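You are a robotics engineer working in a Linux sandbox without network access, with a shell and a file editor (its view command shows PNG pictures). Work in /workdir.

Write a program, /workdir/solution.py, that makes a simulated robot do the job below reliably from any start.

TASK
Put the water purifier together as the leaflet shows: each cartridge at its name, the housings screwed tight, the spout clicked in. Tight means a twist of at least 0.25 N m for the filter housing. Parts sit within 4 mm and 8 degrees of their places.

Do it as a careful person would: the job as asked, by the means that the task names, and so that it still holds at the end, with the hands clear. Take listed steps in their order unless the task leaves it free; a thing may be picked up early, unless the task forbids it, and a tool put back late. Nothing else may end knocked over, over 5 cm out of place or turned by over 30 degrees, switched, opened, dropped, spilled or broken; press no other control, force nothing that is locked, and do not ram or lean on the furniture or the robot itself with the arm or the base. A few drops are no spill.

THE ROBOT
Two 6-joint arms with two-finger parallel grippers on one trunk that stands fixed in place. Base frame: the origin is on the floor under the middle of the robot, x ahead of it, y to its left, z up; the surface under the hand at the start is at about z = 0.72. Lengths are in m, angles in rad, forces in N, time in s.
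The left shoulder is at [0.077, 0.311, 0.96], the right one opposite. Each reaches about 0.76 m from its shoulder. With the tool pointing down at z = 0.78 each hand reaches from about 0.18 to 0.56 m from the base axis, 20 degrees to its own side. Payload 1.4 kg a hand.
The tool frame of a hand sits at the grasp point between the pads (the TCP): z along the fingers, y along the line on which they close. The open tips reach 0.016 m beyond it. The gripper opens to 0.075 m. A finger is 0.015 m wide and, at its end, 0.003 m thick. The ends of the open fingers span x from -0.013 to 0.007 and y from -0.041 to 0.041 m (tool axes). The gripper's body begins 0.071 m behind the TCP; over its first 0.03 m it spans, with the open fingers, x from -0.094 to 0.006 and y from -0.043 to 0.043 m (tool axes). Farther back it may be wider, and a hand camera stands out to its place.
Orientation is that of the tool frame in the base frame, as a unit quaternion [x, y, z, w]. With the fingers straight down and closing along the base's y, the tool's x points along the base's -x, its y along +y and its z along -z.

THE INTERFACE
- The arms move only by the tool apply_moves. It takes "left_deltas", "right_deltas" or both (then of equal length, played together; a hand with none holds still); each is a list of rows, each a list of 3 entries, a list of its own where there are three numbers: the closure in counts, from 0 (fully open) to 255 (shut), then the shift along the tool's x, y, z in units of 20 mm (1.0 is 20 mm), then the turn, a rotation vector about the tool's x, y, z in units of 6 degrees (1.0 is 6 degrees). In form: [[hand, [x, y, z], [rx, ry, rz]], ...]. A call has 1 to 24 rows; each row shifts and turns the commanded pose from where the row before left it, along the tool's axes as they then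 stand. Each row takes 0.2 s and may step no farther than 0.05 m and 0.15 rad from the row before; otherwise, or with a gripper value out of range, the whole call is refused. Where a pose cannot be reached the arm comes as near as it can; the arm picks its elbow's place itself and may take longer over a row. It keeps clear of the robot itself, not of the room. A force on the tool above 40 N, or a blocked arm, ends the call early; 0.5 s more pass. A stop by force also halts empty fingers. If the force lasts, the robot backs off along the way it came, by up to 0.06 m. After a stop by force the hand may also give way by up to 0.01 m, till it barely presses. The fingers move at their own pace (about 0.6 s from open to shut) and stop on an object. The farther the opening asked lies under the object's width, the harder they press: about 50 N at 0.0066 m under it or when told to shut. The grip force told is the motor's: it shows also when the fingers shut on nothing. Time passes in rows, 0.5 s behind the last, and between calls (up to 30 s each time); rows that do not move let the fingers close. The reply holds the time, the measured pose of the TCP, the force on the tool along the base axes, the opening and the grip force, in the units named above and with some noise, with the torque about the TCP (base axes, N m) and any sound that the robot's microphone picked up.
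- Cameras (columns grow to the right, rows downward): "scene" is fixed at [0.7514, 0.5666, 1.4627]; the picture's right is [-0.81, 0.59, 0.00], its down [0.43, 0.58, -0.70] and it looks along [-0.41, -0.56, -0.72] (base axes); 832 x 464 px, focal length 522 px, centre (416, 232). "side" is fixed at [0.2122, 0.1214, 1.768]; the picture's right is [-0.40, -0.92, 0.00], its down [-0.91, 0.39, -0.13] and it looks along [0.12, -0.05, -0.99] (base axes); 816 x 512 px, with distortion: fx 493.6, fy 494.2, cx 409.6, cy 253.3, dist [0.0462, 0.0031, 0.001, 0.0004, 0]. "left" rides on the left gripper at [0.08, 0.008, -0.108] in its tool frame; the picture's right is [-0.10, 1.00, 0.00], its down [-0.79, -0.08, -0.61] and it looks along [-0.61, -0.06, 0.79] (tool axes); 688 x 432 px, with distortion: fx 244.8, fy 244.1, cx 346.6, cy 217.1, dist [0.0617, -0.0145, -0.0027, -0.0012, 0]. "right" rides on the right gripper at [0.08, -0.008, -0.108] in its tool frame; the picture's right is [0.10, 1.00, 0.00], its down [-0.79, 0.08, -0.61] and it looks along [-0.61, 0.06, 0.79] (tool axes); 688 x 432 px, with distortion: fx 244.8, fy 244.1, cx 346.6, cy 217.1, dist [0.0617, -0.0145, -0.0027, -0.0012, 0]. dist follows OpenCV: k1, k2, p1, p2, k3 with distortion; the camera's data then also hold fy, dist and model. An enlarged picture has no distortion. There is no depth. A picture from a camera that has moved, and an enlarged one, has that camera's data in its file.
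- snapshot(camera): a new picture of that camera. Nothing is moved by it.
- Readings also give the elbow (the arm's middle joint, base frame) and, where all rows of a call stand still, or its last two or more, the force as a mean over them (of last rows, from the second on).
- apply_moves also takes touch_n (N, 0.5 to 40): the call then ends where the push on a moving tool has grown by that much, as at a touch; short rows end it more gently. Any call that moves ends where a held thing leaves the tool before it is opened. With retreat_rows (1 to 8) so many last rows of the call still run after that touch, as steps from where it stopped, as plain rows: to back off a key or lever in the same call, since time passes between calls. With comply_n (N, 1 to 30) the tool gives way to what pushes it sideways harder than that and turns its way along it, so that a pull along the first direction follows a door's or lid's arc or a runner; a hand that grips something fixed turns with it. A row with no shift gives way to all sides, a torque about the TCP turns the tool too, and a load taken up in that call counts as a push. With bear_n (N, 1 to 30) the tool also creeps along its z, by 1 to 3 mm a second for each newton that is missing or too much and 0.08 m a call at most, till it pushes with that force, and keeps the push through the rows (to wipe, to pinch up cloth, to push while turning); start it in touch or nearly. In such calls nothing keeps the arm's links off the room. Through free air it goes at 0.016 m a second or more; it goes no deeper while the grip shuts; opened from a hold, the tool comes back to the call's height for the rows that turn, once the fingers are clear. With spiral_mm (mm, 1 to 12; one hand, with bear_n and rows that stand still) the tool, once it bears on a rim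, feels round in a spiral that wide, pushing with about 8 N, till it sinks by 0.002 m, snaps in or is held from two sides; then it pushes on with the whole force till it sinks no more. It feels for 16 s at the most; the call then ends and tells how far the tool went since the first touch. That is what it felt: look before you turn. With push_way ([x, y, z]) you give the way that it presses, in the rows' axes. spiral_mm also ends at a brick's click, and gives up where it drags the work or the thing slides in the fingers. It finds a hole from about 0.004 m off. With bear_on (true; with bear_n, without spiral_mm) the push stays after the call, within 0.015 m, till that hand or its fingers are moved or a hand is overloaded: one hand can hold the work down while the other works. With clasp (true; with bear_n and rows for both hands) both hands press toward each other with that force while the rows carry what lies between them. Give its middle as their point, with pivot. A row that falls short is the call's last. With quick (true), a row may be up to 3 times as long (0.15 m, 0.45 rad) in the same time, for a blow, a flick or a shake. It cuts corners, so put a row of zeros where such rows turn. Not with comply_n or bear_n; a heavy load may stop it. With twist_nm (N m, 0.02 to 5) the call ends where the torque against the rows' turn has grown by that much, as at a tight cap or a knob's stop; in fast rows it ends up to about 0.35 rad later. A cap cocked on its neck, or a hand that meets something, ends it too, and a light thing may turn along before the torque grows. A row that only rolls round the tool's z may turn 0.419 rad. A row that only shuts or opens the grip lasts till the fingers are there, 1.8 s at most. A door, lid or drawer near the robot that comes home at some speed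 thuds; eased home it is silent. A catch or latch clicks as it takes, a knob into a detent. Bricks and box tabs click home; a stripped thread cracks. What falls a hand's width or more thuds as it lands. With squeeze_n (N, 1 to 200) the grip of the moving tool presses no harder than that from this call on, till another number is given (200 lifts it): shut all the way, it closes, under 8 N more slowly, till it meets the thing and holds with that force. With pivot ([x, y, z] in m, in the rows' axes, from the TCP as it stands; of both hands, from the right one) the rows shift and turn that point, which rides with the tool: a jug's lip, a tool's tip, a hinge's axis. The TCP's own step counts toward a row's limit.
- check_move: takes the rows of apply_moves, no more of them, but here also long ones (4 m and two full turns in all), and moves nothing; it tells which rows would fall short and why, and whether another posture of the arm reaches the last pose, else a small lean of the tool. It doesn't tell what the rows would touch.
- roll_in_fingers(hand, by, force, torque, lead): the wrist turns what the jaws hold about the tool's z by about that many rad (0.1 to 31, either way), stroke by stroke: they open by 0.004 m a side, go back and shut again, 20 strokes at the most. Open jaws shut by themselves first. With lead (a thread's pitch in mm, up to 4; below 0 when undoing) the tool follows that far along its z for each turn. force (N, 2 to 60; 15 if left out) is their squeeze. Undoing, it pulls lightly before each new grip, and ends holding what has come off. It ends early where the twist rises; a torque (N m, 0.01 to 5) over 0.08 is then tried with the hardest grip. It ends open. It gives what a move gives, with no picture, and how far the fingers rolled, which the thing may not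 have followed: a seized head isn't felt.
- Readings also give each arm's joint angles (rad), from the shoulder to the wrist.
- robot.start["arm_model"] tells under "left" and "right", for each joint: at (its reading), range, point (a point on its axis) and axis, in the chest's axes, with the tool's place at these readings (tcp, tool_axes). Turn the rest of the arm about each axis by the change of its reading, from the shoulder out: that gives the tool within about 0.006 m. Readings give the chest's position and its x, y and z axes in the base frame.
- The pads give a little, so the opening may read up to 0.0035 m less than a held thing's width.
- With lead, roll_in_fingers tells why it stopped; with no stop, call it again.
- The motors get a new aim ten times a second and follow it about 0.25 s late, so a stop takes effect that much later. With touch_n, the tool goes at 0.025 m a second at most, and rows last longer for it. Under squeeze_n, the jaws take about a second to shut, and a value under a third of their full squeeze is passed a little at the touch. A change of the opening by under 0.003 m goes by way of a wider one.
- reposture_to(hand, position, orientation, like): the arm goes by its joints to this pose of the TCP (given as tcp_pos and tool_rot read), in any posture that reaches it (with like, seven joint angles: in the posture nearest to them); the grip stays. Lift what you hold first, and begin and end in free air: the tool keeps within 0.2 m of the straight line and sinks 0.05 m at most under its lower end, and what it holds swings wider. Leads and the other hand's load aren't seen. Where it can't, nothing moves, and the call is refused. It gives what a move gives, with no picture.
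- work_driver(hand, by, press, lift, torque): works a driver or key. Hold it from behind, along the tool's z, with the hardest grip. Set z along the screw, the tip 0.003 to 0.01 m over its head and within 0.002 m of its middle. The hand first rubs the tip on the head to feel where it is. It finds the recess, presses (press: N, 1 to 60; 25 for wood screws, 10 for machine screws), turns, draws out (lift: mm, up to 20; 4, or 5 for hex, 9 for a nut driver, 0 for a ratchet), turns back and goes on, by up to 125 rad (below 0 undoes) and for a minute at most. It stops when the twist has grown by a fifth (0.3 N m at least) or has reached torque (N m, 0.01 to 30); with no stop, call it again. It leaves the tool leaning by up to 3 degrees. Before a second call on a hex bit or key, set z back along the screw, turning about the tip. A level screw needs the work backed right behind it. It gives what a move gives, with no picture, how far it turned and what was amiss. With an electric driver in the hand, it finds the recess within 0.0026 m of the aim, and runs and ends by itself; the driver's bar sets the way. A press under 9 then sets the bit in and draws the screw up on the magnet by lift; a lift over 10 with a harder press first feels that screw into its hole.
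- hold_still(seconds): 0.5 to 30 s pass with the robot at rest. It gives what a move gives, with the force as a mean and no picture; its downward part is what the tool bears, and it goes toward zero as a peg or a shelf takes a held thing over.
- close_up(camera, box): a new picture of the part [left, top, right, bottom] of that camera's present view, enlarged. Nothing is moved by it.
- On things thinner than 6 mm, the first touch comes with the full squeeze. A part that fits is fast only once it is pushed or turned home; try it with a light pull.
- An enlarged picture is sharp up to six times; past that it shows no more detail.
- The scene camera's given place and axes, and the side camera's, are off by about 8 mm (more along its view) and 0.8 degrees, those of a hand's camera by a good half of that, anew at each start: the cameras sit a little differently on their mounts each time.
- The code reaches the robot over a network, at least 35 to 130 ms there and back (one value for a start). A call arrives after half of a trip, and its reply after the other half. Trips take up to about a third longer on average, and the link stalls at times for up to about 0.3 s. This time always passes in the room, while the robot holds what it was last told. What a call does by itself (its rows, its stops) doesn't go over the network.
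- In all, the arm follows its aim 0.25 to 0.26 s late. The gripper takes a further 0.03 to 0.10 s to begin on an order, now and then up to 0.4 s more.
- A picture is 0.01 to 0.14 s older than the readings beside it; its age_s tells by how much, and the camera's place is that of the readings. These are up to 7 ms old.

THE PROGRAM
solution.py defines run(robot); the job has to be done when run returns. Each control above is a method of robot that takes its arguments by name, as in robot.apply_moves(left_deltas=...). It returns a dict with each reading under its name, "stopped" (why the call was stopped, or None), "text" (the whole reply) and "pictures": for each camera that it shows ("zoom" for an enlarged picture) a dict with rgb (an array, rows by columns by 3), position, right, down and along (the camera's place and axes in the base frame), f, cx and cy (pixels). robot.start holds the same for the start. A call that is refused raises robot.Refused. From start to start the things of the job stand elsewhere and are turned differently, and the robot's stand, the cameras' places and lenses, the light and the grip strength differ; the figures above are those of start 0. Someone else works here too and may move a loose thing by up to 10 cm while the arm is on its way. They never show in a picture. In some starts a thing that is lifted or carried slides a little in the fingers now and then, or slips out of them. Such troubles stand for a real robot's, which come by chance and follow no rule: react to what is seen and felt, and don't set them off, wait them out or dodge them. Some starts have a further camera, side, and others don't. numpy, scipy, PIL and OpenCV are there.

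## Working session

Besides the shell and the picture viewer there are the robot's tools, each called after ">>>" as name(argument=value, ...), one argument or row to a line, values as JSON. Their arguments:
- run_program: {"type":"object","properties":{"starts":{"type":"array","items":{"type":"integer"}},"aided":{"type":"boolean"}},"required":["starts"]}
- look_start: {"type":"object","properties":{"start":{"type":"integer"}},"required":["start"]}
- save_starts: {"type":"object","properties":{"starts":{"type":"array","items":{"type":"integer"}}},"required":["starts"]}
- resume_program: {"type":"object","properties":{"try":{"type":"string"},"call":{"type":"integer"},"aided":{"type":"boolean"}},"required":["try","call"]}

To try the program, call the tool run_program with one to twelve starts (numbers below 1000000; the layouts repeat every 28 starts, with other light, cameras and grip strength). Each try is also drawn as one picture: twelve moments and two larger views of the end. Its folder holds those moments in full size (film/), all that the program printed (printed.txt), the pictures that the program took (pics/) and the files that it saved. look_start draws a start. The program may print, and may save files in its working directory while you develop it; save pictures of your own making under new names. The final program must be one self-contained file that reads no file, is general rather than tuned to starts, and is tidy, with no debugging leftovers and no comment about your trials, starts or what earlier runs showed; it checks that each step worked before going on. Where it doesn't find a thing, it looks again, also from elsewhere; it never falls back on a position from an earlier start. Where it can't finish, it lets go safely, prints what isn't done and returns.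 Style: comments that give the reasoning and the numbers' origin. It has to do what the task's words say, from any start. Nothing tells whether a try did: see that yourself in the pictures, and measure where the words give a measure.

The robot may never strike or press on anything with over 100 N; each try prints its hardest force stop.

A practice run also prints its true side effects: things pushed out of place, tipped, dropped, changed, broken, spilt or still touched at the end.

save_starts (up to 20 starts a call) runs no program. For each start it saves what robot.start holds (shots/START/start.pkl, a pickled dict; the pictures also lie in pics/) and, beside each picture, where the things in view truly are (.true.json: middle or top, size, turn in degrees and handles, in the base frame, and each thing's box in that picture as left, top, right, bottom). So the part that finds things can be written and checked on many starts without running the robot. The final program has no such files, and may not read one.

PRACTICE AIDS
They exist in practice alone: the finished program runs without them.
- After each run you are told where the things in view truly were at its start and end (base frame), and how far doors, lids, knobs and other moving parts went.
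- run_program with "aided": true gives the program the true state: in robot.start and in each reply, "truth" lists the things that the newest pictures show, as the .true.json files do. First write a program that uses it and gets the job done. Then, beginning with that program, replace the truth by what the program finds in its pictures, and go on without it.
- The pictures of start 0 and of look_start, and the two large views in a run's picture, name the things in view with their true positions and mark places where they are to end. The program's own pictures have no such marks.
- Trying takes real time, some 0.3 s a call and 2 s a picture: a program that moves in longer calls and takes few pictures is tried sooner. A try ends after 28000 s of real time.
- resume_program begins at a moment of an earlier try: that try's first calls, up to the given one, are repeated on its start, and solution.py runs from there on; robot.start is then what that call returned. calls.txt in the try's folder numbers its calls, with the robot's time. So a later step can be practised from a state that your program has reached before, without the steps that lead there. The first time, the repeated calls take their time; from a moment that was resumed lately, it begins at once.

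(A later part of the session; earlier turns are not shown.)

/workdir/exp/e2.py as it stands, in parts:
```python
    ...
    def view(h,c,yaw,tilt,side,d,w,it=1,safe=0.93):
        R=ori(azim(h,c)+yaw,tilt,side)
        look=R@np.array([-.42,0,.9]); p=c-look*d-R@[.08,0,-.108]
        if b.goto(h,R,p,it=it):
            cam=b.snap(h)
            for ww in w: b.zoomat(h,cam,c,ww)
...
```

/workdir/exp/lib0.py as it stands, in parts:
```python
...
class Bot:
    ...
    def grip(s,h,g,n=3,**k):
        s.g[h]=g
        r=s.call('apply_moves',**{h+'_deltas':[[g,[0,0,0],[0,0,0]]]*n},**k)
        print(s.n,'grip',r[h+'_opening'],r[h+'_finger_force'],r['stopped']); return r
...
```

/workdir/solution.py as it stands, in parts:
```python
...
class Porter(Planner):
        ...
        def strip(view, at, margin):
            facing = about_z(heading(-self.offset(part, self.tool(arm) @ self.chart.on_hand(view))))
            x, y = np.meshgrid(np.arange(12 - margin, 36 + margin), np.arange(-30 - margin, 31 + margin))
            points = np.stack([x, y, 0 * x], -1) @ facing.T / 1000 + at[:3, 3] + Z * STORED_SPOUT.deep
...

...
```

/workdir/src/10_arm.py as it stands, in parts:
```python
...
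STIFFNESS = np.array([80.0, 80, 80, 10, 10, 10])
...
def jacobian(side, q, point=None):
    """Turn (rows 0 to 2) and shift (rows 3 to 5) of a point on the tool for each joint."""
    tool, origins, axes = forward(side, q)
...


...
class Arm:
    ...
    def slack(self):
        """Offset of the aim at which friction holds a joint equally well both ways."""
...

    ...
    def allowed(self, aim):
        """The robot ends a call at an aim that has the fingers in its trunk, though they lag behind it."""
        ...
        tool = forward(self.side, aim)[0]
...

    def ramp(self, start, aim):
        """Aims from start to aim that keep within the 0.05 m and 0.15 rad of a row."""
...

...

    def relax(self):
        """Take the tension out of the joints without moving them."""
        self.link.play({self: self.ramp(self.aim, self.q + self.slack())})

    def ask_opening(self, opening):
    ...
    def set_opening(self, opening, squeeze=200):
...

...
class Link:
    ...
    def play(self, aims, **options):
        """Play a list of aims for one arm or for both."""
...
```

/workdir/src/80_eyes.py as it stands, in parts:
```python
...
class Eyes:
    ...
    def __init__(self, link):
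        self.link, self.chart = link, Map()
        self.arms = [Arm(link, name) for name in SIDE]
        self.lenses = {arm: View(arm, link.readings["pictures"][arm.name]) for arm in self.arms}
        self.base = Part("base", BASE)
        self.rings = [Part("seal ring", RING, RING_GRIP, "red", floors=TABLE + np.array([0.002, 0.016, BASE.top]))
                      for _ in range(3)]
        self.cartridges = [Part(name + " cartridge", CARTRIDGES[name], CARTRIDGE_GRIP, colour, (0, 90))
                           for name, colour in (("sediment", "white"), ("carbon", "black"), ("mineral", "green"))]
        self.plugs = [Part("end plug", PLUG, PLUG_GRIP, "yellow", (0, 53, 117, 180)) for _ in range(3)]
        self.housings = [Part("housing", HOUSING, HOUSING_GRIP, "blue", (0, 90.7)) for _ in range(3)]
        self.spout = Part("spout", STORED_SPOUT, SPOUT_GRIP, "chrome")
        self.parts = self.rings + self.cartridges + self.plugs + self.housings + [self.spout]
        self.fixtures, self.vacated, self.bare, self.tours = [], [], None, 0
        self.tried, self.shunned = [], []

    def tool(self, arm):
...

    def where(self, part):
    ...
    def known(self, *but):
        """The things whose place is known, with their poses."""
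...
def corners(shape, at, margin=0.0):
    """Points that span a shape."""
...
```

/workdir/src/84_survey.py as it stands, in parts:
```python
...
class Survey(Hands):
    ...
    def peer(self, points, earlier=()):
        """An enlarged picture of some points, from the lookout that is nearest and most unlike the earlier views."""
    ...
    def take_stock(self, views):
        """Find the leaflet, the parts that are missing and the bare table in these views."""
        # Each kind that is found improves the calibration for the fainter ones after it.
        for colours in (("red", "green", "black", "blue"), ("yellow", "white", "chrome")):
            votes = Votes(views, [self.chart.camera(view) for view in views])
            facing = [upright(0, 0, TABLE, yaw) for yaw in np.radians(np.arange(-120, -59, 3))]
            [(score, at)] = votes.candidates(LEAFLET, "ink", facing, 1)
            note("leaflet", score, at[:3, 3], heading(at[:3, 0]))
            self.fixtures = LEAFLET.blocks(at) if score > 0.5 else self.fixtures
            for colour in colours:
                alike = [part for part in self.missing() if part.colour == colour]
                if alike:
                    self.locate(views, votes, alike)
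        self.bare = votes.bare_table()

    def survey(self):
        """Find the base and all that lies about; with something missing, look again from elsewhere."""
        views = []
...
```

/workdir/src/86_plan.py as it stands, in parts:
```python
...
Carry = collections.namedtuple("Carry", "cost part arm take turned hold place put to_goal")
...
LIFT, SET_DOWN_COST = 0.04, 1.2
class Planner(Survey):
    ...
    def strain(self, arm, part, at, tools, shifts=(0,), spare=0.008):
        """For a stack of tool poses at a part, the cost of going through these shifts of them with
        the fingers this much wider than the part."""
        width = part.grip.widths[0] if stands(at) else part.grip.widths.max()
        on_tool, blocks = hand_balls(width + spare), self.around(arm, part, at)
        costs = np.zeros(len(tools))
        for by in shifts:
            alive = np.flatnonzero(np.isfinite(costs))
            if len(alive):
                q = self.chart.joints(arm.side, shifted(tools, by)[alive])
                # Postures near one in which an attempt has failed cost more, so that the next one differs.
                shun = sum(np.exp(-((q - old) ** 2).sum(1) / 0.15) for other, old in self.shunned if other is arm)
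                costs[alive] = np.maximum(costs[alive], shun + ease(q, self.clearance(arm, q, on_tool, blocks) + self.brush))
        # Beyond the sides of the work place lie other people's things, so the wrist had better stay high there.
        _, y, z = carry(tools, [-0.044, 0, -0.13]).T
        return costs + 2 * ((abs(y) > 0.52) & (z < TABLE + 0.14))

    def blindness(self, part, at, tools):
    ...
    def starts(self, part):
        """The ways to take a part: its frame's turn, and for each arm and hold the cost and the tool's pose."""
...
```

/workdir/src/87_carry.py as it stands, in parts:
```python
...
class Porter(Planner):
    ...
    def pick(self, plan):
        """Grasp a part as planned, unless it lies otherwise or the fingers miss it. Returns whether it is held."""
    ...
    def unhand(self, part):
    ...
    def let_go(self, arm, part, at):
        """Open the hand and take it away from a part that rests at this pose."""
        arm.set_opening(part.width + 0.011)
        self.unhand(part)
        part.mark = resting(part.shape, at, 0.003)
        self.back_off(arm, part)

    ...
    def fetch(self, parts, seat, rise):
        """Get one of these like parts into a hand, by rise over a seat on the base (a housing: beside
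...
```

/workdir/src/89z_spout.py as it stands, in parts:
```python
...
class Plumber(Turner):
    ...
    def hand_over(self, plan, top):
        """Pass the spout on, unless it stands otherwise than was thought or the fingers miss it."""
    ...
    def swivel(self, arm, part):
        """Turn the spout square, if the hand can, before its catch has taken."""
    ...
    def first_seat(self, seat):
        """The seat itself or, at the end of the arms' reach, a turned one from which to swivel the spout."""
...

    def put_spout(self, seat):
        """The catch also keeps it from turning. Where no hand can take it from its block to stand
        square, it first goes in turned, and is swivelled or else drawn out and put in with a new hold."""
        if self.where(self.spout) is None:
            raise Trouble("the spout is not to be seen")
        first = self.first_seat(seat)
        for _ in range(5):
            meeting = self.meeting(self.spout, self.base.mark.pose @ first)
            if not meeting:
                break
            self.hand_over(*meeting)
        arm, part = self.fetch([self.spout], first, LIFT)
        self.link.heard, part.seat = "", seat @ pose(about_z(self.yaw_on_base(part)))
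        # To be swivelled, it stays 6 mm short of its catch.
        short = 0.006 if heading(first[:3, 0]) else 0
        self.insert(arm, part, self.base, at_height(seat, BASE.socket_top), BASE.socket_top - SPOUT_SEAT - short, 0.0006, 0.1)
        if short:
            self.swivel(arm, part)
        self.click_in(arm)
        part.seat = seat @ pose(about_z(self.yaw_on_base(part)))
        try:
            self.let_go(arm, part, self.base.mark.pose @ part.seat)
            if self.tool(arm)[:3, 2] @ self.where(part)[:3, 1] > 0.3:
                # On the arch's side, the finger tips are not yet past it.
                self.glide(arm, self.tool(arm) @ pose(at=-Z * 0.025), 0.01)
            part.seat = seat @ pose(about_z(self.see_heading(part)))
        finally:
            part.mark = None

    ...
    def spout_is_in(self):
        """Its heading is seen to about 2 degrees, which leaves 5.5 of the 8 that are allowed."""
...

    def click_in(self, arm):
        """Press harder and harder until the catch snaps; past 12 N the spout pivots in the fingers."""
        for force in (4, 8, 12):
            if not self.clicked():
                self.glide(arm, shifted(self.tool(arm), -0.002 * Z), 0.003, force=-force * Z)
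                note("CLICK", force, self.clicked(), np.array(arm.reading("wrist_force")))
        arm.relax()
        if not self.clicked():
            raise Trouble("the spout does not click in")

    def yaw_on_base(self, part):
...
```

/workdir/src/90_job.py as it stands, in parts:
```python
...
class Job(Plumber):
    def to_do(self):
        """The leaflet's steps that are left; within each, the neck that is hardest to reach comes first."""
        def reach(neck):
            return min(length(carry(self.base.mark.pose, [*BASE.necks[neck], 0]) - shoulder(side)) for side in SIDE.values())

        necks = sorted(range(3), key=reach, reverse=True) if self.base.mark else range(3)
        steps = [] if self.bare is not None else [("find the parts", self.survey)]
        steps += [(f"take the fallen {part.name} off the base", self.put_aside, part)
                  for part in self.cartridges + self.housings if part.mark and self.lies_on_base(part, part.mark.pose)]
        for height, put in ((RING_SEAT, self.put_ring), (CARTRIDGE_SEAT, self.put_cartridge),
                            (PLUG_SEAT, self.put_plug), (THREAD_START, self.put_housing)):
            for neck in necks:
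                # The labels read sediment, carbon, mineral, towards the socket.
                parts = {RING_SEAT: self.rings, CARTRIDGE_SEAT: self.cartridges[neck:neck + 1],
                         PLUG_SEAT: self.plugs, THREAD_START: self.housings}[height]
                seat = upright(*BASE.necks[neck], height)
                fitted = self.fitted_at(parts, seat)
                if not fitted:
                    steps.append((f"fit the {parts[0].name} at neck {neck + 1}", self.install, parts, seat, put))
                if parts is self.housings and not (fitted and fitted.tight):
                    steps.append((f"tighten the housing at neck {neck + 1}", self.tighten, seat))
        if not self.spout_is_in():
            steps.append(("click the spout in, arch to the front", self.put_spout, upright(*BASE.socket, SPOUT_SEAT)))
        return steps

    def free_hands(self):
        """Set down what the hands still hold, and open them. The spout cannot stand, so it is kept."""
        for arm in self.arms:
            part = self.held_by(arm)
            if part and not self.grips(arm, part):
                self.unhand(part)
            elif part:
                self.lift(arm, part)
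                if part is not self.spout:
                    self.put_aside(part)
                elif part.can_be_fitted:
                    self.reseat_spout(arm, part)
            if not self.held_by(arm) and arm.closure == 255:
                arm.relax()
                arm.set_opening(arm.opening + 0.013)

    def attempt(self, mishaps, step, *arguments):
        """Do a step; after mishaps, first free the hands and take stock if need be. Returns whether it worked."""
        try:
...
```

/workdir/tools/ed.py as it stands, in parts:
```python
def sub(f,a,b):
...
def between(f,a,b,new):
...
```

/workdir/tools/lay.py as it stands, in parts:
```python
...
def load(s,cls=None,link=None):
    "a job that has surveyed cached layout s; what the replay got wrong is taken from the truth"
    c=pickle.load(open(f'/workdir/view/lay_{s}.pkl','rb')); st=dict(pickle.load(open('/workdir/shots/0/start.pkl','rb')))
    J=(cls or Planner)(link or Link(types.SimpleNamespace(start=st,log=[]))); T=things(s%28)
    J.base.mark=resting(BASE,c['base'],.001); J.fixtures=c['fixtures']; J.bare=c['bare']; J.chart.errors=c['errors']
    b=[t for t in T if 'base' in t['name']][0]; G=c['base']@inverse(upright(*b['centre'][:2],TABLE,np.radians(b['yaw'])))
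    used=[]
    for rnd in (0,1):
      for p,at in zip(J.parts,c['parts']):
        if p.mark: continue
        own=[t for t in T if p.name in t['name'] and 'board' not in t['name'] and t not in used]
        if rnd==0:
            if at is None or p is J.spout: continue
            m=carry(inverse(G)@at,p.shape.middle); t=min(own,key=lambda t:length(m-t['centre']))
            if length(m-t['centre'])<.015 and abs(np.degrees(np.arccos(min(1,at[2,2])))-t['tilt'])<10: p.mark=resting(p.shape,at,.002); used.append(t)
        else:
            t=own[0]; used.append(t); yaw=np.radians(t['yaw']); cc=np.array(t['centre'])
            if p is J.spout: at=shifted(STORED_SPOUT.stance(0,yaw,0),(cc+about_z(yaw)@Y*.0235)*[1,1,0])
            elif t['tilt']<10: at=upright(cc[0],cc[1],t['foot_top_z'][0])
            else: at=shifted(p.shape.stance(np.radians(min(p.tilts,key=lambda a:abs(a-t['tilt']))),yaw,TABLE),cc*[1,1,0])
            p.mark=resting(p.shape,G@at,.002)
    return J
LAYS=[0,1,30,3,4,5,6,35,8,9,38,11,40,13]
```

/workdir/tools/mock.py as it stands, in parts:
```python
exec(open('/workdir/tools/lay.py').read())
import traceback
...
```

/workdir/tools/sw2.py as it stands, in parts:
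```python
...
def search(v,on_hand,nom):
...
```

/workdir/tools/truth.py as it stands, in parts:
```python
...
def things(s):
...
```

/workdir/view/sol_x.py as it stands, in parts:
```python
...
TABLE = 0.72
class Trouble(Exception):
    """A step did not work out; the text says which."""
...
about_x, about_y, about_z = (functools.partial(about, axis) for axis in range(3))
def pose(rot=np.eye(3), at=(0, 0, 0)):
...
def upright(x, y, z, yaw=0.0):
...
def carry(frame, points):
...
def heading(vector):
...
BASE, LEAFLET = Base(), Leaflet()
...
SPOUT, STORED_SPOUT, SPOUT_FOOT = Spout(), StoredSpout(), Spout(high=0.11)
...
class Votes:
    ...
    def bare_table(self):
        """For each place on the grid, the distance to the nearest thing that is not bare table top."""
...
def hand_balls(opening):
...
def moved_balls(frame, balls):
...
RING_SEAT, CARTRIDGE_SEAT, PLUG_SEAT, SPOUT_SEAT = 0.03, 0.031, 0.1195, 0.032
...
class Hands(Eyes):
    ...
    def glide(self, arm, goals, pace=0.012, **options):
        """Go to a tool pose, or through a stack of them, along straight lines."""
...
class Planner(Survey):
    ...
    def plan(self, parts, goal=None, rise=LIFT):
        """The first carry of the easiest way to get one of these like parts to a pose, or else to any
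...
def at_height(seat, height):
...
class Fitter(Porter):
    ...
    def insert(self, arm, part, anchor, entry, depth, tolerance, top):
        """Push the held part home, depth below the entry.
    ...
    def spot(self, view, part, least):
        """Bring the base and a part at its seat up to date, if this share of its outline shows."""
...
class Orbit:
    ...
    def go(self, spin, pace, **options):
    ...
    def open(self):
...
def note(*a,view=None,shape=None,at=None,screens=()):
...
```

```bash
cd /workdir; export OMP_NUM_THREADS=1; grep -l "SPOUT YAW \[\]" runs/0[34]*/notes.txt; sed -n 1,45p src/80_eyes.py; python3 - <<'E'
exec(open('tools/ed.py').read())
sub('10_arm.py','''    def relax(self):
        """Take the tension out of the joints without moving them."""
        self.link.play({self: self.ramp(self.aim, self.q + self.slack())})
''','''    def relax(self, press=0.0):
        """Take the tension out of the joints without moving them, but for a downward force (N)."""
        q = self.q
        self.link.play({self: self.ramp(self.aim, q + self.slack() - press * jacobian(self.side, q)[5] / STIFFNESS)})
''')
sub('86_plan.py','''        # Beyond the sides of the work place lie other people's things, so the wrist had better stay high there.
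        _, y, z = carry(tools, [-0.044, 0, -0.13]).T
        return costs + 2 * ((abs(y) > 0.52) & (z < TABLE + 0.14))
''','''        return costs + 3 * self.trespasses(tools, on_tool)

    def trespasses(self, tools, on_tool):
        """Beside the parts lie other people's things. From 0.08 m beyond the outermost part on, the
        hand had better stay 0.04 m over the table, and higher the farther out it is."""
        _, y, z = np.moveaxis(carry(tools, on_tool[:, :3]), -1, 0)
        out = np.maximum(self.span[0] - y, y - self.span[1]) + on_tool[:, 3] - 0.08
        return ((out > 0) & (z - on_tool[:, 3] < TABLE + 0.04 + 0.3 * out)).any(-1)
''')
sub('80_eyes.py','self.fixtures, self.vacated, self.bare, self.tours = [], [], None, 0','self.fixtures, self.vacated, self.bare, self.span, self.tours = [], [], None, (0, 0), 0')
sub('84_survey.py','''        self.bare = votes.bare_table()
''','''        self.bare = votes.bare_table()
        sides = [*self.span, *(carry(at, part.shape.middle)[1] for part, at in self.known())]
        self.span = min(sides), max(sides)
''')
sub('87_carry.py','''        arm.set_opening(part.width + 0.011)
        self.unhand(part)''','''        # A finger that brushes the spout pulls it out of its catch.
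        arm.set_opening(part.width + (0.02 if part is self.spout else 0.011))
        self.unhand(part)''')
between('89z_spout.py','    def put_spout(self, seat):','    def click_in(self, arm):','''    def enter_spout(self, part, seat):
        """Bring the spout into its socket; returns the arm that holds it. The catch also keeps it from
        turning, so where no hand can take it from its block to stand square, it first goes in turned,
        and is swivelled or else later drawn out and put in with a new hold."""
        first = self.first_seat(seat)
        for _ in range(5):
            meeting = self.meeting(part, self.base.mark.pose @ first)
            if not meeting:
                break
            self.hand_over(*meeting)
        arm, _ = self.fetch([part], first, LIFT)
        self.link.heard, part.seat = "", seat @ pose(about_z(self.yaw_on_base(part)))
        # To be swivelled, it stays 6 mm short of its catch.
        short = 0.006 if heading(first[:3, 0]) else 0
        self.insert(arm, part, self.base, at_height(seat, BASE.socket_top), BASE.socket_top - SPOUT_SEAT - short, 0.0006, 0.1)
        if short:
            self.swivel(arm, part)
        return arm

    def regrip_spout(self, part):
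        """Take hold of the top of a spout that stands in its socket; returns the arm."""
        self.brush = 0.004
        _, costs, takes = self.starts(part)[0]
        costs = np.where(abs(part.grip.leans) < 1, costs, np.inf)
        k, hold = np.unravel_index(costs.argmin(), costs.shape)
        if costs.min() < np.inf and self.pick(Carry(0, part, self.arms[k], takes[k, hold], np.eye(4), hold, None, None, True)):
            return self.arms[k]
        self.see_heading(part)
        raise Trouble("no hand gets hold of the spout")

    def put_spout(self, seat):
        part = self.spout
        if self.where(part) is None:
            raise Trouble("the spout is not to be seen")
        arm = self.regrip_spout(part) if self.spout_stands_square() else self.enter_spout(part, seat)
        self.click_in(arm)
        part.seat = seat @ pose(about_z(self.yaw_on_base(part)))
        try:
            self.let_go(arm, part, self.base.mark.pose @ part.seat)
            if self.tool(arm)[:3, 2] @ self.where(part)[:3, 1] > 0.3:
                # On the arch's side, the finger tips are not yet past it.
                self.glide(arm, self.tool(arm) @ pose(at=-Z * 0.025), 0.01)
        finally:
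            part.mark = None
        self.see_heading(part)

    def see_heading(self, part):
        """Views from above tell which way the spout in its socket points, but one alone may be 4 degrees off."""
        views, yaws = [], []
        while len(yaws) < 3 and len(views) < 5:
            views.append(self.peer(corners(SPOUT, self.where(part), 0.015), views))
            self.spot(views[-1], part, SPOUT.plain - 0.12)
            if part.mark:
                yaws.append(self.yaw_on_base(part))
            part.mark = None
        note("SPOUT YAW", np.degrees(yaws), math.degrees(np.median(yaws or [0])))
        if yaws:
            part.seat = pose(about_z(np.median(yaws)), part.seat[:3, 3])
        elif not self.clicked():
            part.seat, part.shape = None, STORED_SPOUT
            raise Trouble("the spout is not in its socket")

    def spout_stands_square(self):
        """Its heading is seen to about 2 degrees, which leaves 5.5 of the 8 that are allowed."""
        spout = self.spout
        return spout.seat is not None and not spout.holder and abs(self.yaw_on_base(spout)) < math.radians(5.5)

    def clicked(self):
        """The spout's catch snaps as it takes and pops as it lets go."""
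        return self.link.heard.rfind("snap") > self.link.heard.rfind("pop")

''')
sub('89z_spout.py','''        arm.relax()
        if not self.clicked():
            raise Trouble("the spout does not click in")''','''        # A pull of 3 N undoes the catch, so the hand keeps bearing on it until the fingers are open.
        arm.relax(2.5)
        if "snap" not in self.link.heard:
            raise Trouble("the spout does not click in")''')
sub('90_job.py','if not self.spout_is_in():','if not (self.spout_stands_square() and self.clicked()):')
sub('90_job.py','''                arm.set_opening(arm.opening + 0.013)
''','''                arm.set_opening(arm.opening + 0.013)
            if part is self.spout and not part.holder and part.seat is not None:
                self.see_heading(part)
''')
E
cat tools/ed.py; sed -n '/def click_in/,$p' src/89z_spout.py; grep -n "spout_is_in\|see_heading" exp/*.py tools/*.py
```

```text
# ---------------------------------------------------------------- seeing

class Eyes:
    """Keeps track of where the base and the parts are."""

    def __init__(self, link):
        self.link, self.chart = link, Map()
        self.arms = [Arm(link, name) for name in SIDE]
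        self.lenses = {arm: View(arm, link.readings["pictures"][arm.name]) for arm in self.arms}
        self.base = Part("base", BASE)
        self.rings = [Part("seal ring", RING, RING_GRIP, "red", floors=TABLE + np.array([0.002, 0.016, BASE.top]))
                      for _ in range(3)]
        self.cartridges = [Part(name + " cartridge", CARTRIDGES[name], CARTRIDGE_GRIP, colour, (0, 90))
                           for name, colour in (("sediment", "white"), ("carbon", "black"), ("mineral", "green"))]
        self.plugs = [Part("end plug", PLUG, PLUG_GRIP, "yellow", (0, 53, 117, 180)) for _ in range(3)]
        self.housings = [Part("housing", HOUSING, HOUSING_GRIP, "blue", (0, 90.7)) for _ in range(3)]
        self.spout = Part("spout", STORED_SPOUT, SPOUT_GRIP, "chrome")
        self.parts = self.rings + self.cartridges + self.plugs + self.housings + [self.spout]
        self.fixtures, self.vacated, self.bare, self.tours = [], [], None, 0
        self.tried, self.shunned = [], []

    def tool(self, arm):
        return self.chart.tool(arm.side, arm.q)

    def where(self, part):
        if part.holder:
            return self.tool(part.holder) @ part.in_hand
        if part.mark:
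            return part.mark.pose
        return None if part.seat is None else self.base.mark.pose @ part.seat

    def known(self, *but):
        """The things whose place is known, with their poses."""
        placed = [(part, self.where(part)) for part in [self.base] + self.parts if part not in but]
        return [(part, at) for part, at in placed if at is not None]

    def picture(self, arm, points=None):
        """An enlarged picture that takes in these points of the room, or all but the lens's rim."""
        lens = self.lenses[arm]
        size, middle = lens.size * 0.884, lens.size * [0.5, 0.442]
        if points is not None:
            pixels = lens.pixels(carry(inverse(self.tool(arm) @ self.chart.on_hand(lens)), points))
            low, high = np.clip(pixels.min(0) - 12, 0, lens.size), np.clip(pixels.max(0) + 12, 0, lens.size)
            size = lens.size * np.clip(((high - low) / lens.size).max(), 0.22, 0.884)
            middle = np.clip((low + high) / 2, size / 2, lens.size - size / 2)
def sub(f,a,b):
    f='/workdir/src/'+f if not f.startswith(('/','tools','exp')) else f
    s=open(f).read(); assert s.count(a)==1,(f,a[:60],s.count(a)); open(f,'w').write(s.replace(a,b))
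def between(f,a,b,new):
    "replace from the start of a up to (not including) b; b=None: to the end"
    f='/workdir/src/'+f if not f.startswith(('/','tools','exp')) else f
    s=open(f).read(); assert s.count(a)==1,(f,a,s.count(a)); i=s.index(a); j=len(s) if b is None else s.index(b,i+1); open(f,'w').write(s[:i]+new+s[j:])
    def click_in(self, arm):
        """Press harder and harder until the catch snaps; past 12 N the spout pivots in the fingers."""
        for force in (4, 8, 12):
            if not self.clicked():
                self.glide(arm, shifted(self.tool(arm), -0.002 * Z), 0.003, force=-force * Z)
                note("CLICK", force, self.clicked(), np.array(arm.reading("wrist_force")))
        # A pull of 3 N undoes the catch, so the hand keeps bearing on it until the fingers are open.
        arm.relax(2.5)
        if "snap" not in self.link.heard:
            raise Trouble("the spout does not click in")

    def yaw_on_base(self, part):
        return heading((inverse(self.base.mark.pose) @ self.where(part))[:3, 0])
exp/slip.py:22:        if not J.spout_is_in(): m=0 if J.attempt(m,J.put_spout,seat) else m+1
exp/slip.py:23:    print('in',J.spout_is_in())
exp/slip.py:24:    if J.spout_is_in() and last<-0.1:
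exp/slip2.py:38:        if not J.spout_is_in(): m=0 if J.attempt(m,J.put_spout,seat) else m+1
exp/slip2.py:39:    print('in',J.spout_is_in())
exp/slip2.py:40:    if J.spout_is_in() and last<-0.1:
exp/sw.py:6:        if not J.spout_is_in(): m=0 if J.attempt(m,J.put_spout,seat) else m+1
exp/sw.py:7:    print('in',J.spout_is_in())
exp/sw2.py:22:        if not J.spout_is_in(): m=0 if J.attempt(m,J.put_spout,seat) else m+1
exp/sw2.py:23:    print('in',J.spout_is_in())
exp/w1.py:29:        if not J.spout_is_in(): J.attempt(k,J.put_spout,upright(*BASE.socket,SPOUT_SEAT))
exp/w1.py:30:    J.leave(); print('in',J.spout_is_in())
exp/wedge.py:13:        if not J.spout_is_in(): J.attempt(k,J.put_spout,upright(*BASE.socket,SPOUT_SEAT))
exp/wedge.py:14:    J.leave(); print('in',J.spout_is_in())
tools/mock.py:37:    def see_heading(s,part): return s.yaw_on_base(part)
```

```bash
cd /workdir; export OMP_NUM_THREADS=1; python3 - <<'E'
exec(open('tools/ed.py').read())
sub('tools/mock.py',"def see_heading(s,part): return s.yaw_on_base(part)","def see_heading(s,part): pass")
sub('tools/lay.py',"    return J\n","    ys=[carry(at,p.shape.middle)[1] for p,at in J.known()]; J.span=(min(ys),max(ys)) if not os.environ.get('NOSPAN') else (-9,9)\n    return J\n")
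s=open('exp/sw2.py').read().replace('J.spout_is_in()','(J.spout_stands_square() and J.clicked())'); open('exp/sw2.py','w').write(s)
E
(python3 tools/mock.py 40 0 1 30 3 4 5 6 35 8 9 38 11 13 > view/m1.txt 2>&1 &) ; (python3 tools/mock.py 14 15 16 17 18 19 20 21 22 23 24 25 26 27 > view/m2.txt 2>&1 &) ; cat tools/mk.sh; cat src/00_head.py | head -40; grep -n "misfits\|before = \|calls = \|\.log" src/*.py; sed -n 45,190p src/80_eyes.py
```

```text
#!/bin/sh
cd /workdir; cat src/*.py tools/harness.py exp/$1.py > solution.py; python3 -m py_compile solution.py
"""Put the water purifier together: seal rings, cartridges, end plugs, housings, spout."""
import collections
import contextlib
import copy
import functools
import heapq
import itertools
import math

import cv2
import numpy as np

X, Y, Z = np.eye(3)
TABLE = 0.72


class Trouble(Exception):
    """A step did not work out; the text says which."""


# ---------------------------------------------------------------- geometry
# A pose is a 4 x 4 matrix; most helpers also take stacks of them. Lengths are in m, angles in rad.

def turn(vector):
    return cv2.Rodrigues(np.asarray(vector, float))[0]


def turn_vector(rot):
    sine = np.array([rot[2, 1] - rot[1, 2], rot[0, 2] - rot[2, 0], rot[1, 0] - rot[0, 1]]) / 2
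    size, cosine = length(sine), (rot[0, 0] + rot[1, 1] + rot[2, 2] - 1) / 2
    if size < 1e-6:
        return sine if cosine > 0 else cv2.Rodrigues(np.array(rot[:3, :3]))[0].ravel()
    return sine * math.atan2(size, cosine) / size


def about(axis, angle):
    first, second = (axis + 1) % 3, (axis + 2) % 3
    rot = np.zeros(np.shape(angle) + (3, 3))
    rot[..., axis, axis] = 1
    rot[..., first, first] = rot[..., second, second] = np.cos(angle)
src/10_arm.py:137:            before = dense[-2] if len(dense) > 1 else here
src/30_view.py:4:LOG = np.log(np.arange(256, dtype=np.float32) + 12)
src/40_map.py:148:                    view.misfits = np.linalg.norm((left + play @ slack).reshape(-1, 6), axis=1)
src/40_map.py:149:                    weights[:] = np.repeat(1 / (1 + (view.misfits / 5) ** 2), 6)
src/60_room.py:88:            _, gone, node, before = heapq.heappop(queue)
src/80_eyes.py:145:        before = part.in_hand
src/82_hands.py:108:        before = carry(self.tool(arm), point) - carry(goal, point)
src/82_hands.py:109:        calls = len(self.link.robot.log)
src/82_hands.py:112:             np.degrees(difference(self.tool(arm), goal)[:3]), len(self.link.robot.log) - calls)
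src/87_carry.py:51:        before = part.mark.pose
src/89_turn.py:113:        stiff, proofs, most, before = False, 0, part.turns + 4.2, self.base.mark.pose
src/89_turn.py:118:                before = self.base.mark.pose
            middle = np.clip((low + high) / 2, size / 2, lens.size - size / 2)
        box = [int(edge) for edge in (*(middle - size / 2), *(middle + size / 2))]
        view = View(arm, self.link.call("close_up", camera=arm.name, box=box)["pictures"]["zoom"])
        view.hide_hand(inverse(self.chart.on_hand(view)), 0.0015 if self.chart.fingers else 0.007)
        return view

    def screens(self, view, part, at):
        """What may hide a part that has this pose in the view's camera frame."""
        back, middle = inverse(self.chart.camera(view)), carry(at, part.shape.middle)
        found = []
        for where, solids, bore in (screen for other, there in self.known(part) for screen in other.shape.screens(back @ there)):
            (radius, bottom, _), top = solids[0], solids[-1][2]
            centre = carry(where, Z * (bottom + top) / 2)
            wide = math.hypot(radius, (top - bottom) / 2) / length(centre) + (part.shape.reach + 0.02) / length(middle)
            if length(unit(centre) - unit(middle)) < 1.2 * wide:
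                found.append((where, solids, bore))
        return found

    def sight(self, view, part, at, spread, slip=0.008, merit=lambda fit: fit.support):
        """Fit a part near the pose where it is expected in the camera frame, or return None."""
        shape, screens = part.shape, self.screens(view, part, at)
        pixel = shape.distance(inverse(at)[:3, 3]) / view.f

        def starts():
            yield view.vote(shape, at, 0.003, screens)
            slid = view.slide(shape, at, slip, screens)[0]
            # From coarse to fine, beginning at 4 mm, for when the part is also turned.
            rough = view.fit(shape, slid, spread, screens, np.geomspace(np.clip(0.004 / pixel, 4, 24), 4, 4))
            if rough:
                yield view.vote(shape, rough.pose, 0.002, screens)
            if not rough or best is None or best.support > 0.5:
                yield view.vote(shape, best.pose if best and best.support > 0.65 else slid, 0.006, screens)

        best = None
        for start in starts():
            fit = view.fit(shape, start, spread, screens)
            if fit and fit.count >= (20 if shape is BASE else 10) and (best is None or merit(fit) > merit(best)):
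                best = fit
                if merit(fit) > shape.plain:
                    break
        return best if best and best.support > shape.plain - 0.2 else None

    def sight_arch(self, view, part, rough):
        """A fit clings to the reflections along the chrome arch, so all headings within 14 degrees are tried."""
        screens = self.screens(view, part, rough.pose)
        fits = [view.fit(part.shape, at, spread_of(0.02, 0.002), screens)
                for at in rough.pose @ pose(about_z(np.radians(np.arange(-14, 15, 2))))]
        best = max(filter(None, fits + [rough]), key=lambda fit: fit.support + view.slide(part.shape, fit.pose, 0.0003, screens)[1])
        note("arch", math.degrees(heading((inverse(rough.pose) @ best.pose)[:3, 0])), rough.support, best.support)
        return best

    def sight_mark(self, view, part, mark):
        at, spread = self.chart.expect(view, mark.pose, mark.spread + spread_of(0.03, 0.003))
        sighting = self.sight(view, part, at, spread, min(0.02, 2 * math.sqrt(spread[3, 3] + spread[4, 4])))
        if sighting and part is self.spout:
            sighting = self.sight_arch(view, part, sighting)
        note("observe", part.name, sighting and (round(sighting.support, 2), sighting.count), view=view,
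             shape=part.shape, at=sighting.pose if sighting else at, screens=self.screens(view, part, at))
        return sighting

    def observe(self, view, part):
        """Add what the view shows of a thing that lies about; if it has moved, start it afresh."""
        mark = part.mark
        sighting = self.sight_mark(view, part, mark)
        if sighting is None:
            return False
        at, spread = self.chart.expect(view, mark.pose, mark.spread)
        surprise = sighting.weighed(at, spread)[0]
        note("  surprise", round(surprise, 1), "shift", (sighting.pose[:3, 3] - at[:3, 3]) * 1e3)
        if surprise > 6:
            part.mark = resting(part.shape, mark.pose, 0.01)
        self.chart.add(view, part.mark, sighting)
        return True

    def observe_held(self, view, part, widely):
        """One picture hardly tells a part's tilt from its distance, so the fit is weighed against the
        pose in which the pads took it, unless it has clearly slid or pivoted between them."""
        on_hand, pad = self.chart.on_hand(view), part.grip.pad
        into = both(on_hand[:3, :3].T) @ lever_effect(part.grasp[:3, 3] - pad)
        firm = into @ spread_of([0.012, 0.03, 0.02], [0.0018, 0.0015, 0.0018]) @ into.T
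        loose = into @ spread_of([0.012, 0.15, 0.02], [0.005, 0.0015, 0.005]) @ into.T
        grasp, best = inverse(on_hand) @ part.grasp, None

        # Chrome has false edges all over, so the spout needs more proof of having moved.
        doubt, pivot = (0.22, 0.5) if part is self.spout else (0.08 if widely else 0.15, 1)

        def merit(fit):
            return fit.support - min(doubt, 0.006 * fit.weighed(grasp, firm)[0] ** 2)

        moves = [(0, angle) for angle in (0.12, -0.12, 0.25, -0.25)]
        if widely:
            slides = 0.012 - np.arange(0, 0.03 + 0.45 * min(part.shape.height, 0.13), 0.012)
            moves += [(slide, angle) for angle in (0, 0.3, -0.3) for slide in slides if abs(slide) > 0.006]
        slipped = [pose(about_y(pivot * angle), pad) @ shifted(part.grasp, -pad) @ pose(at=Z * slide) for slide, angle in moves]
        for guess in [part.in_hand] + slipped:
            fit = self.sight(view, part, inverse(on_hand) @ guess, 2 * firm, merit=merit)
            if fit and (best is None or merit(fit) > merit(best)):
                best, near = fit, inverse(on_hand) @ guess
            if best and merit(best) > part.shape.plain - (0.08 if widely else 0.15):
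                break
        before = part.in_hand
        if best:
            surprise, at = best.weighed(grasp, firm)
            if surprise > (4 if widely else 5.5):
                at = best.weighed(near, loose)[1]
                part.grasp = on_hand @ at
            part.in_hand = on_hand @ at
        note("held", part.name, best and (round(best.support, 2), best.count, round(surprise, 1),
             difference(part.in_hand, before) * 1e3), view=view,
             shape=part.shape, at=inverse(on_hand) @ part.in_hand, screens=self.screens(view, part, inverse(on_hand) @ part.in_hand))
        return best is not None

    def look(self, arm, points, things, widely=False):
        """Take a picture of the points and bring these things up to date. Returns those seen."""
        view = self.picture(arm, points)
        seen = [part for part in things if part.holder and self.observe_held(view, part, widely)]
        seen += [part for part in things if part.mark and self.observe(view, part)]
        if view.sightings:
            self.chart.solve()
        view.forget()
        return seen


def resting(shape, at, doubt, floor_doubt=0.004):
    """A landmark for a thing that rests near this pose, the doubts (m) being how far off it may be."""
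    if shape is BASE:
        return Landmark(upright(at[0, 3], at[1, 3], TABLE, heading(at[:3, 0])),
                        spread_of([0.0005, 0.0005, 0.2], [doubt, doubt, 0.0002]))
    if stands(at):
        return Landmark(at if shape is STORED_SPOUT else pose(swing(at[:3, 2], Z) @ at[:3, :3], at[:3, 3]),
                        spread_of([0.015, 0.015, 0.2], [doubt, doubt, floor_doubt]))
    return Landmark(at, spread_of(0.1, [doubt, doubt, floor_doubt]))


def stands(at):
    return bool(at[2, 2] > 0.996)


def widened(points, margin):
    return np.vstack([points + way * margin for way in np.vstack([np.eye(3), -np.eye(3)])])


def corners(shape, at, margin=0.0):
    """Points that span a shape."""
    balls = moved_balls(at, shape.balls())
    return widened(balls[:, :3], balls[:, 3:] + margin)
```

```bash
cd /workdir; export OMP_NUM_THREADS=1; grep -n "misfits" tools/*.py exp/*.py | head -5; python3 - <<'E'
exec(open('tools/ed.py').read())
sub('80_eyes.py','        before = part.in_hand\n','        before = part.in_hand  # dev\n')
sub('82_hands.py','        before = carry(self.tool(arm), point) - carry(goal, point)\n','        before = carry(self.tool(arm), point) - carry(goal, point)  # dev\n')
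sub('82_hands.py','        calls = len(self.link.robot.log)\n','        calls = len(self.link.robot.log)  # dev\n')
sub('40_map.py','view.misfits = np','misfits = np')
sub('40_map.py','(view.misfits / 5)','(misfits / 5)')
E
cat > tools/final.py <<'E'
"build the tidy solution: src/*.py without notes; report what is unused"
import ast,glob,re,sys,collections
src=''.join(open(f).read().strip('\n')+'\n\n\n' for f in sorted(glob.glob('/workdir/src/*.py'))).rstrip('\n')+'\n'
L=src.split('\n'); drop={i for i,l in enumerate(L) if l.endswith('# dev')}
for n in ast.walk(ast.parse(src)):
    if isinstance(n,ast.Expr) and isinstance(n.value,ast.Call) and getattr(n.value.func,'id','')=='note': drop|=set(range(n.lineno-1,n.end_lineno))
out='\n'.join(l for i,l in enumerate(L) if i not in drop)
T=ast.parse(out); assert not re.search(r'\bnote\(',out)
open(sys.argv[1] if len(sys.argv)>1 else '/workdir/solution.py','w').write(out)
loads=collections.Counter()
for n in ast.walk(T):
    if isinstance(n,ast.Name) and isinstance(n.ctx,ast.Load): loads[n.id]+=1
    if isinstance(n,ast.Attribute) and isinstance(n.ctx,ast.Load): loads[n.attr]+=1
for n in ast.walk(T):
    if isinstance(n,(ast.FunctionDef,ast.ClassDef)) and not loads[n.name] and n.name not in('run','__init__'): print('unused def',n.name,n.lineno)
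    if isinstance(n,ast.Attribute) and isinstance(n.ctx,ast.Store) and not loads[n.attr]: print('unused attr',n.attr,n.lineno)
    if isinstance(n,ast.Name) and isinstance(n.ctx,ast.Store) and not loads[n.id] and n.id!='_': print('unused name',n.id,n.lineno)
    if isinstance(n,ast.Import):
        for a in n.names:
            if not loads[a.asname or a.name]: print('unused import',a.name)
    if isinstance(n,ast.FunctionDef):
        ld={m.id for m in ast.walk(n) if isinstance(m,ast.Name) and isinstance(m.ctx,ast.Load)}
        for v in {m.id for m in ast.walk(n) if isinstance(m,ast.Name) and isinstance(m.ctx,ast.Store)}|{a.arg for a in n.args.args}:
            if v not in ld and v not in('_','self'): print('unused local',n.name,v,n.lineno)
import builtins,symtable
top=symtable.symtable(out,'s','exec'); names={s.get_name() for s in top.get_symbols() if s.is_assigned() or s.is_imported() or s.is_namespace()}
def walk(t):
    for s in t.get_symbols():
        if s.is_global() and s.is_referenced() and s.get_name() not in names and not hasattr(builtins,s.get_name()): print('UNDEFINED',s.get_name(),t.get_name())
    for c in t.get_children(): walk(c)
walk(top)
print(len(out.split('\n')),'lines; longest',sorted(map(len,out.split('\n')))[-5:],'over 130:',sum(len(l)>130 for l in out.split('\n')))
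E
python3 tools/final.py view/final.py; cat view/m1.txt view/m2.txt | grep -v PORCH | cut -c1-200
```

```text
tools/mkcal.py:6:    print(name,np.round([v.misfits[0] for v in M.views],1))
tools/t_base.py:28:    print('   err',(mark.pose[:2,3]-b['centre'][:2])*1e3,round(np.degrees(heading(mark.pose[:3,0]))-b['yaw'],1),'misfit',np.round([v.misfits[0] for v in M.views],1),'t',round(time.time()-t,1))
unused def wrapped 108
unused local probes bottom 532
unused local stance tilt 640
unused local stance floor 640
unused local edges eye 774
unused local longest_stroke cost 2784
3207 lines; longest [134, 134, 136, 139, 141] over 130: 11
The purifier is put together.
40 cpu 23 time 1198 rows 4039 calls 477 pics 112
    PLAN spout 1.032 right 25 True [ 0.517 -0.247  0.752] 0 1 0
    plans 18 max cost [(2.462, 'housing'), (3.764, 'sediment'), (4.957, 'housing')] brush [] orbits ['1.932', '1.364', '0.9903']
The purifier is put together.
0 cpu 11 time 1033 rows 3550 calls 392 pics 98
    PLAN spout 3.051 right 25 False [0.437 0.016 0.752] -20 1 0
    PLAN spout 0.566 left 20 True [0.437 0.016 0.752] 0 1 0
    plans 14 max cost [(0.6434, 'end'), (1.005, 'end'), (3.051, 'spout')] brush [] orbits ['0.8052', '0.8654', '0.867']
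The purifier is put together.
1 cpu 17 time 1097 rows 3769 calls 419 pics 100
    PLAN spout 1.163 right 25 True [ 0.439 -0.086  0.752] 0 1 0
    plans 16 max cost [(2.298, 'housing'), (2.359, 'mineral'), (5.983, 'housing')] brush [] orbits ['0.7739', '0.8524', '1.042']
The purifier is put together.
30 cpu 12 time 1044 rows 3552 calls 404 pics 101
    PLAN spout 3.166 right 25 False [ 0.264 -0.004  0.752] -130 1 0
    PLAN spout 0.8031 right 10 True [ 0.264 -0.004  0.752] 0 1 0
    plans 14 max cost [(0.8682, 'end'), (2.51, 'carbon'), (3.166, 'spout')] brush [] orbits ['1.598', '1.042', '0.8794']
The purifier is put together.
3 cpu 19 time 1116 rows 3749 calls 444 pics 111
The purifier is put together.
14 cpu 21 time 1123 rows 3867 calls 427 pics 102
    PLAN spout 2.969 right 25 False [0.401 0.059 0.752] -110 1 0
    PLAN spout 0.6299 left 20 True [0.401 0.059 0.752] 0 1 0
    plans 16 max cost [(2.969, 'spout'), (3.944, 'end'), (6.225, 'end')] brush [] orbits ['1', '0.9031', '0.8543']
The purifier is put together.
15 cpu 17 time 1131 rows 3731 calls 471 pics 111
    PLAN spout 0.7887 left 25 True [0.48  0.041 0.752] 0 1 0
    plans 15 max cost [(1.704, 'sediment'), (1.851, 'seal'), (5.317, 'seal')] brush ['0.004'] orbits ['1.935', '1.818', '1.709']
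The purifier is put together.
16 cpu 10 time 988 rows 3340 calls 389 pics 96
    PLAN spout 3.673 right 30 True [ 0.542 -0.034  0.752] -20 1 0
    plans 13 max cost [(0.6122, 'end'), (0.7822, 'housing'), (3.673, 'spout')] brush [] orbits ['1.388', '1.013', '0.8682']
The purifier is put together.
17 cpu 16 time 1056 rows 3606 calls 406 pics 101
    PLAN spout 1.059 right 25 True [ 0.496 -0.213  0.752] 0 1 0
    plans 15 max cost [(2.039, 'end'), (2.14, 'housing'), (4.875, 'housing')] brush [] orbits ['1.598', '1.034', '0.8694']
The purifier is put together.
18 cpu 13 time 1071 rows 3667 calls 412 pics 98
```

```bash
cd /workdir; export OMP_NUM_THREADS=1; sed -n '106,111p;530,536p;638,643p;2784,2800p' view/final.py; awk 'length>130{print NR": "$0}' view/final.py; python3 - <<'E'
exec(open('/workdir/tools/lay.py').read())
J=load(40,Job)
for a in J.arms: pass
p=J.cartridges[0]; print(J.span, carry(J.where(p),p.shape.middle),J.where(p)[:3,2])
pl=J.plan([p],J.base.mark.pose@upright(*BASE.necks[0],CARTRIDGE_SEAT))
T=J.where(p)@pl.take; print(pl.cost,np.degrees(p.grip.leans[pl.hold]),T, J.trespasses(T,hand_balls(.043)))
b=moved_balls(T,hand_balls(.05))
for c in b:
    if c[1]+c[3]>.42: print(c,c[2]-c[3],c[1]+c[3])
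E
```

```text
def wrapped(angle):
    return (angle + math.pi) % (2 * math.pi) - math.pi


        return pose(rot, Z * (floor - lowest) - rot @ self.middle * [1, 1, 0])

    def probes(self):
        """Points well inside it, and points just outside."""
        inside, outside = [], [[-0.012 * Z, (self.height + 0.012) * Z]]
        for z in np.linspace(0.005, self.height - 0.005, 4):
            radius = next(radius for radius, bottom, top in self.solids if z <= top)
        super().__init__(low=0.02)

    def stance(self, tilt, yaw, floor):
        return upright(0, 0, TABLE + 0.013, yaw) @ pose(about_x(self.sag))

    def blocks(self, at):
    def longest_stroke(self, part):
        """The orbit that needs the fewest strokes with the least strain: its highest and lowest spin,
        and the spin at which the hand comes and goes."""
        for self.brush, bend in ((0, 0.75), (0.004, 0.6)):
            holding, coming, tools = self.table(part, self.where(part), SPINS, (0,), 0.013)
            # With its elbow nearly straight, the arm strays from its aim and shoves the base.
            straight = np.array([backward(arm.side, tools)[..., 2] < bend for arm in self.arms])
            holding[straight] = coming[straight] = np.inf
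            choices = []
            for arm, hold, spin in zip(*np.nonzero(np.isfinite(coming))):
                costs = np.roll(holding[arm, hold], -spin)
                ahead, behind = (np.append(side < 2, False).argmin() for side in (costs[1:], costs[:0:-1]))
                strain = np.append(costs[:ahead + 1], costs[len(costs) - behind:]).mean() + part.grip.costs[hold]
                choices.append((12 / (ahead + behind + 0.01) + strain + abs(part.grip.leans[hold]) + 0.1 * coming[arm, hold, spin],
                                arm, hold, STEP * (spin + np.array([ahead, -behind, 0]))))
            if choices and min(choices)[0] < 12:
                cost, arm, hold, spins = min(choices)
326:                 step[joints] = np.linalg.solve(levers.T @ levers + 0.001 * np.eye(len(joints)), levers.T @ effect[3:] @ (goal - q))
628:         keep &= ~pierces(eye + to_tail, points + to_tail, [(self.tube + 0.001, self.shank - self.tail - 0.003, self.shank + 0.01)], 0, 0.8)
753:         return carry(self.sheet, drawings), np.vstack([carry(self.sheet, blank), line([-0.2, -0.02, 0], [0.2, -0.02, 0], Z, 0.04)[0]])
1520: SPOUT_GRIP.fitting_costs += np.select([SPOUT_GRIP.holds[:, 1, 0] > 0, SPOUT_GRIP.leans > 0.4, SPOUT_GRIP.leans > 0.3], [0, 0.2, 0.8], np.inf)
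1678:         best = max(filter(None, fits + [rough]), key=lambda fit: fit.support + view.slide(part.shape, fit.pose, 0.0003, screens)[1])
2031:         slid, _ = max((view.slide(part.shape, inverse(camera) @ one, 0.03, screens, 16) for one in turned), key=lambda one: one[1])
2065:         places = [(score, at) for score, at in sorted(places, key=lambda place: -place[0]) if score > 0.18 and self.vacant(kind, at)]
2643:         return [part for part in parts if part.holder or part.mark and length(self.offset(part, self.base.mark.pose @ seat)[:2]) < 0.04]
2797:                 choices.append((12 / (ahead + behind + 0.01) + strain + abs(part.grip.leans[hold]) + 0.1 * coming[arm, hold, spin],
2882:         fits = [view.fit(SPOUT, view.vote(SPOUT, at, 0.003), spread_of(0.04, 0.003), (), (4, 2)) for at in inverse(on_hand) @ guesses]
2976:                 return Carry(cost, part, self.arms[giver], takes[giver, low], np.eye(4), low, place, tools[giver, low], False), top
(np.float64(-0.44213874464942426), np.float64(0.3533475214446465)) [0.53 0.35 0.74] [-0.17 -0.99 -0.01]
0 PLAN sediment cartridge 3.764 left -60 False [0.42  0.024 0.72 ] 99 1 0
3.7635990111826088 -59.99999999999999 [[-0.14 -0.99  0.09  0.52]
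 [-0.85  0.17  0.5   0.35]
 [-0.51 -0.   -0.86  0.74]
 [ 0.    0.    0.    1.  ]] False
```

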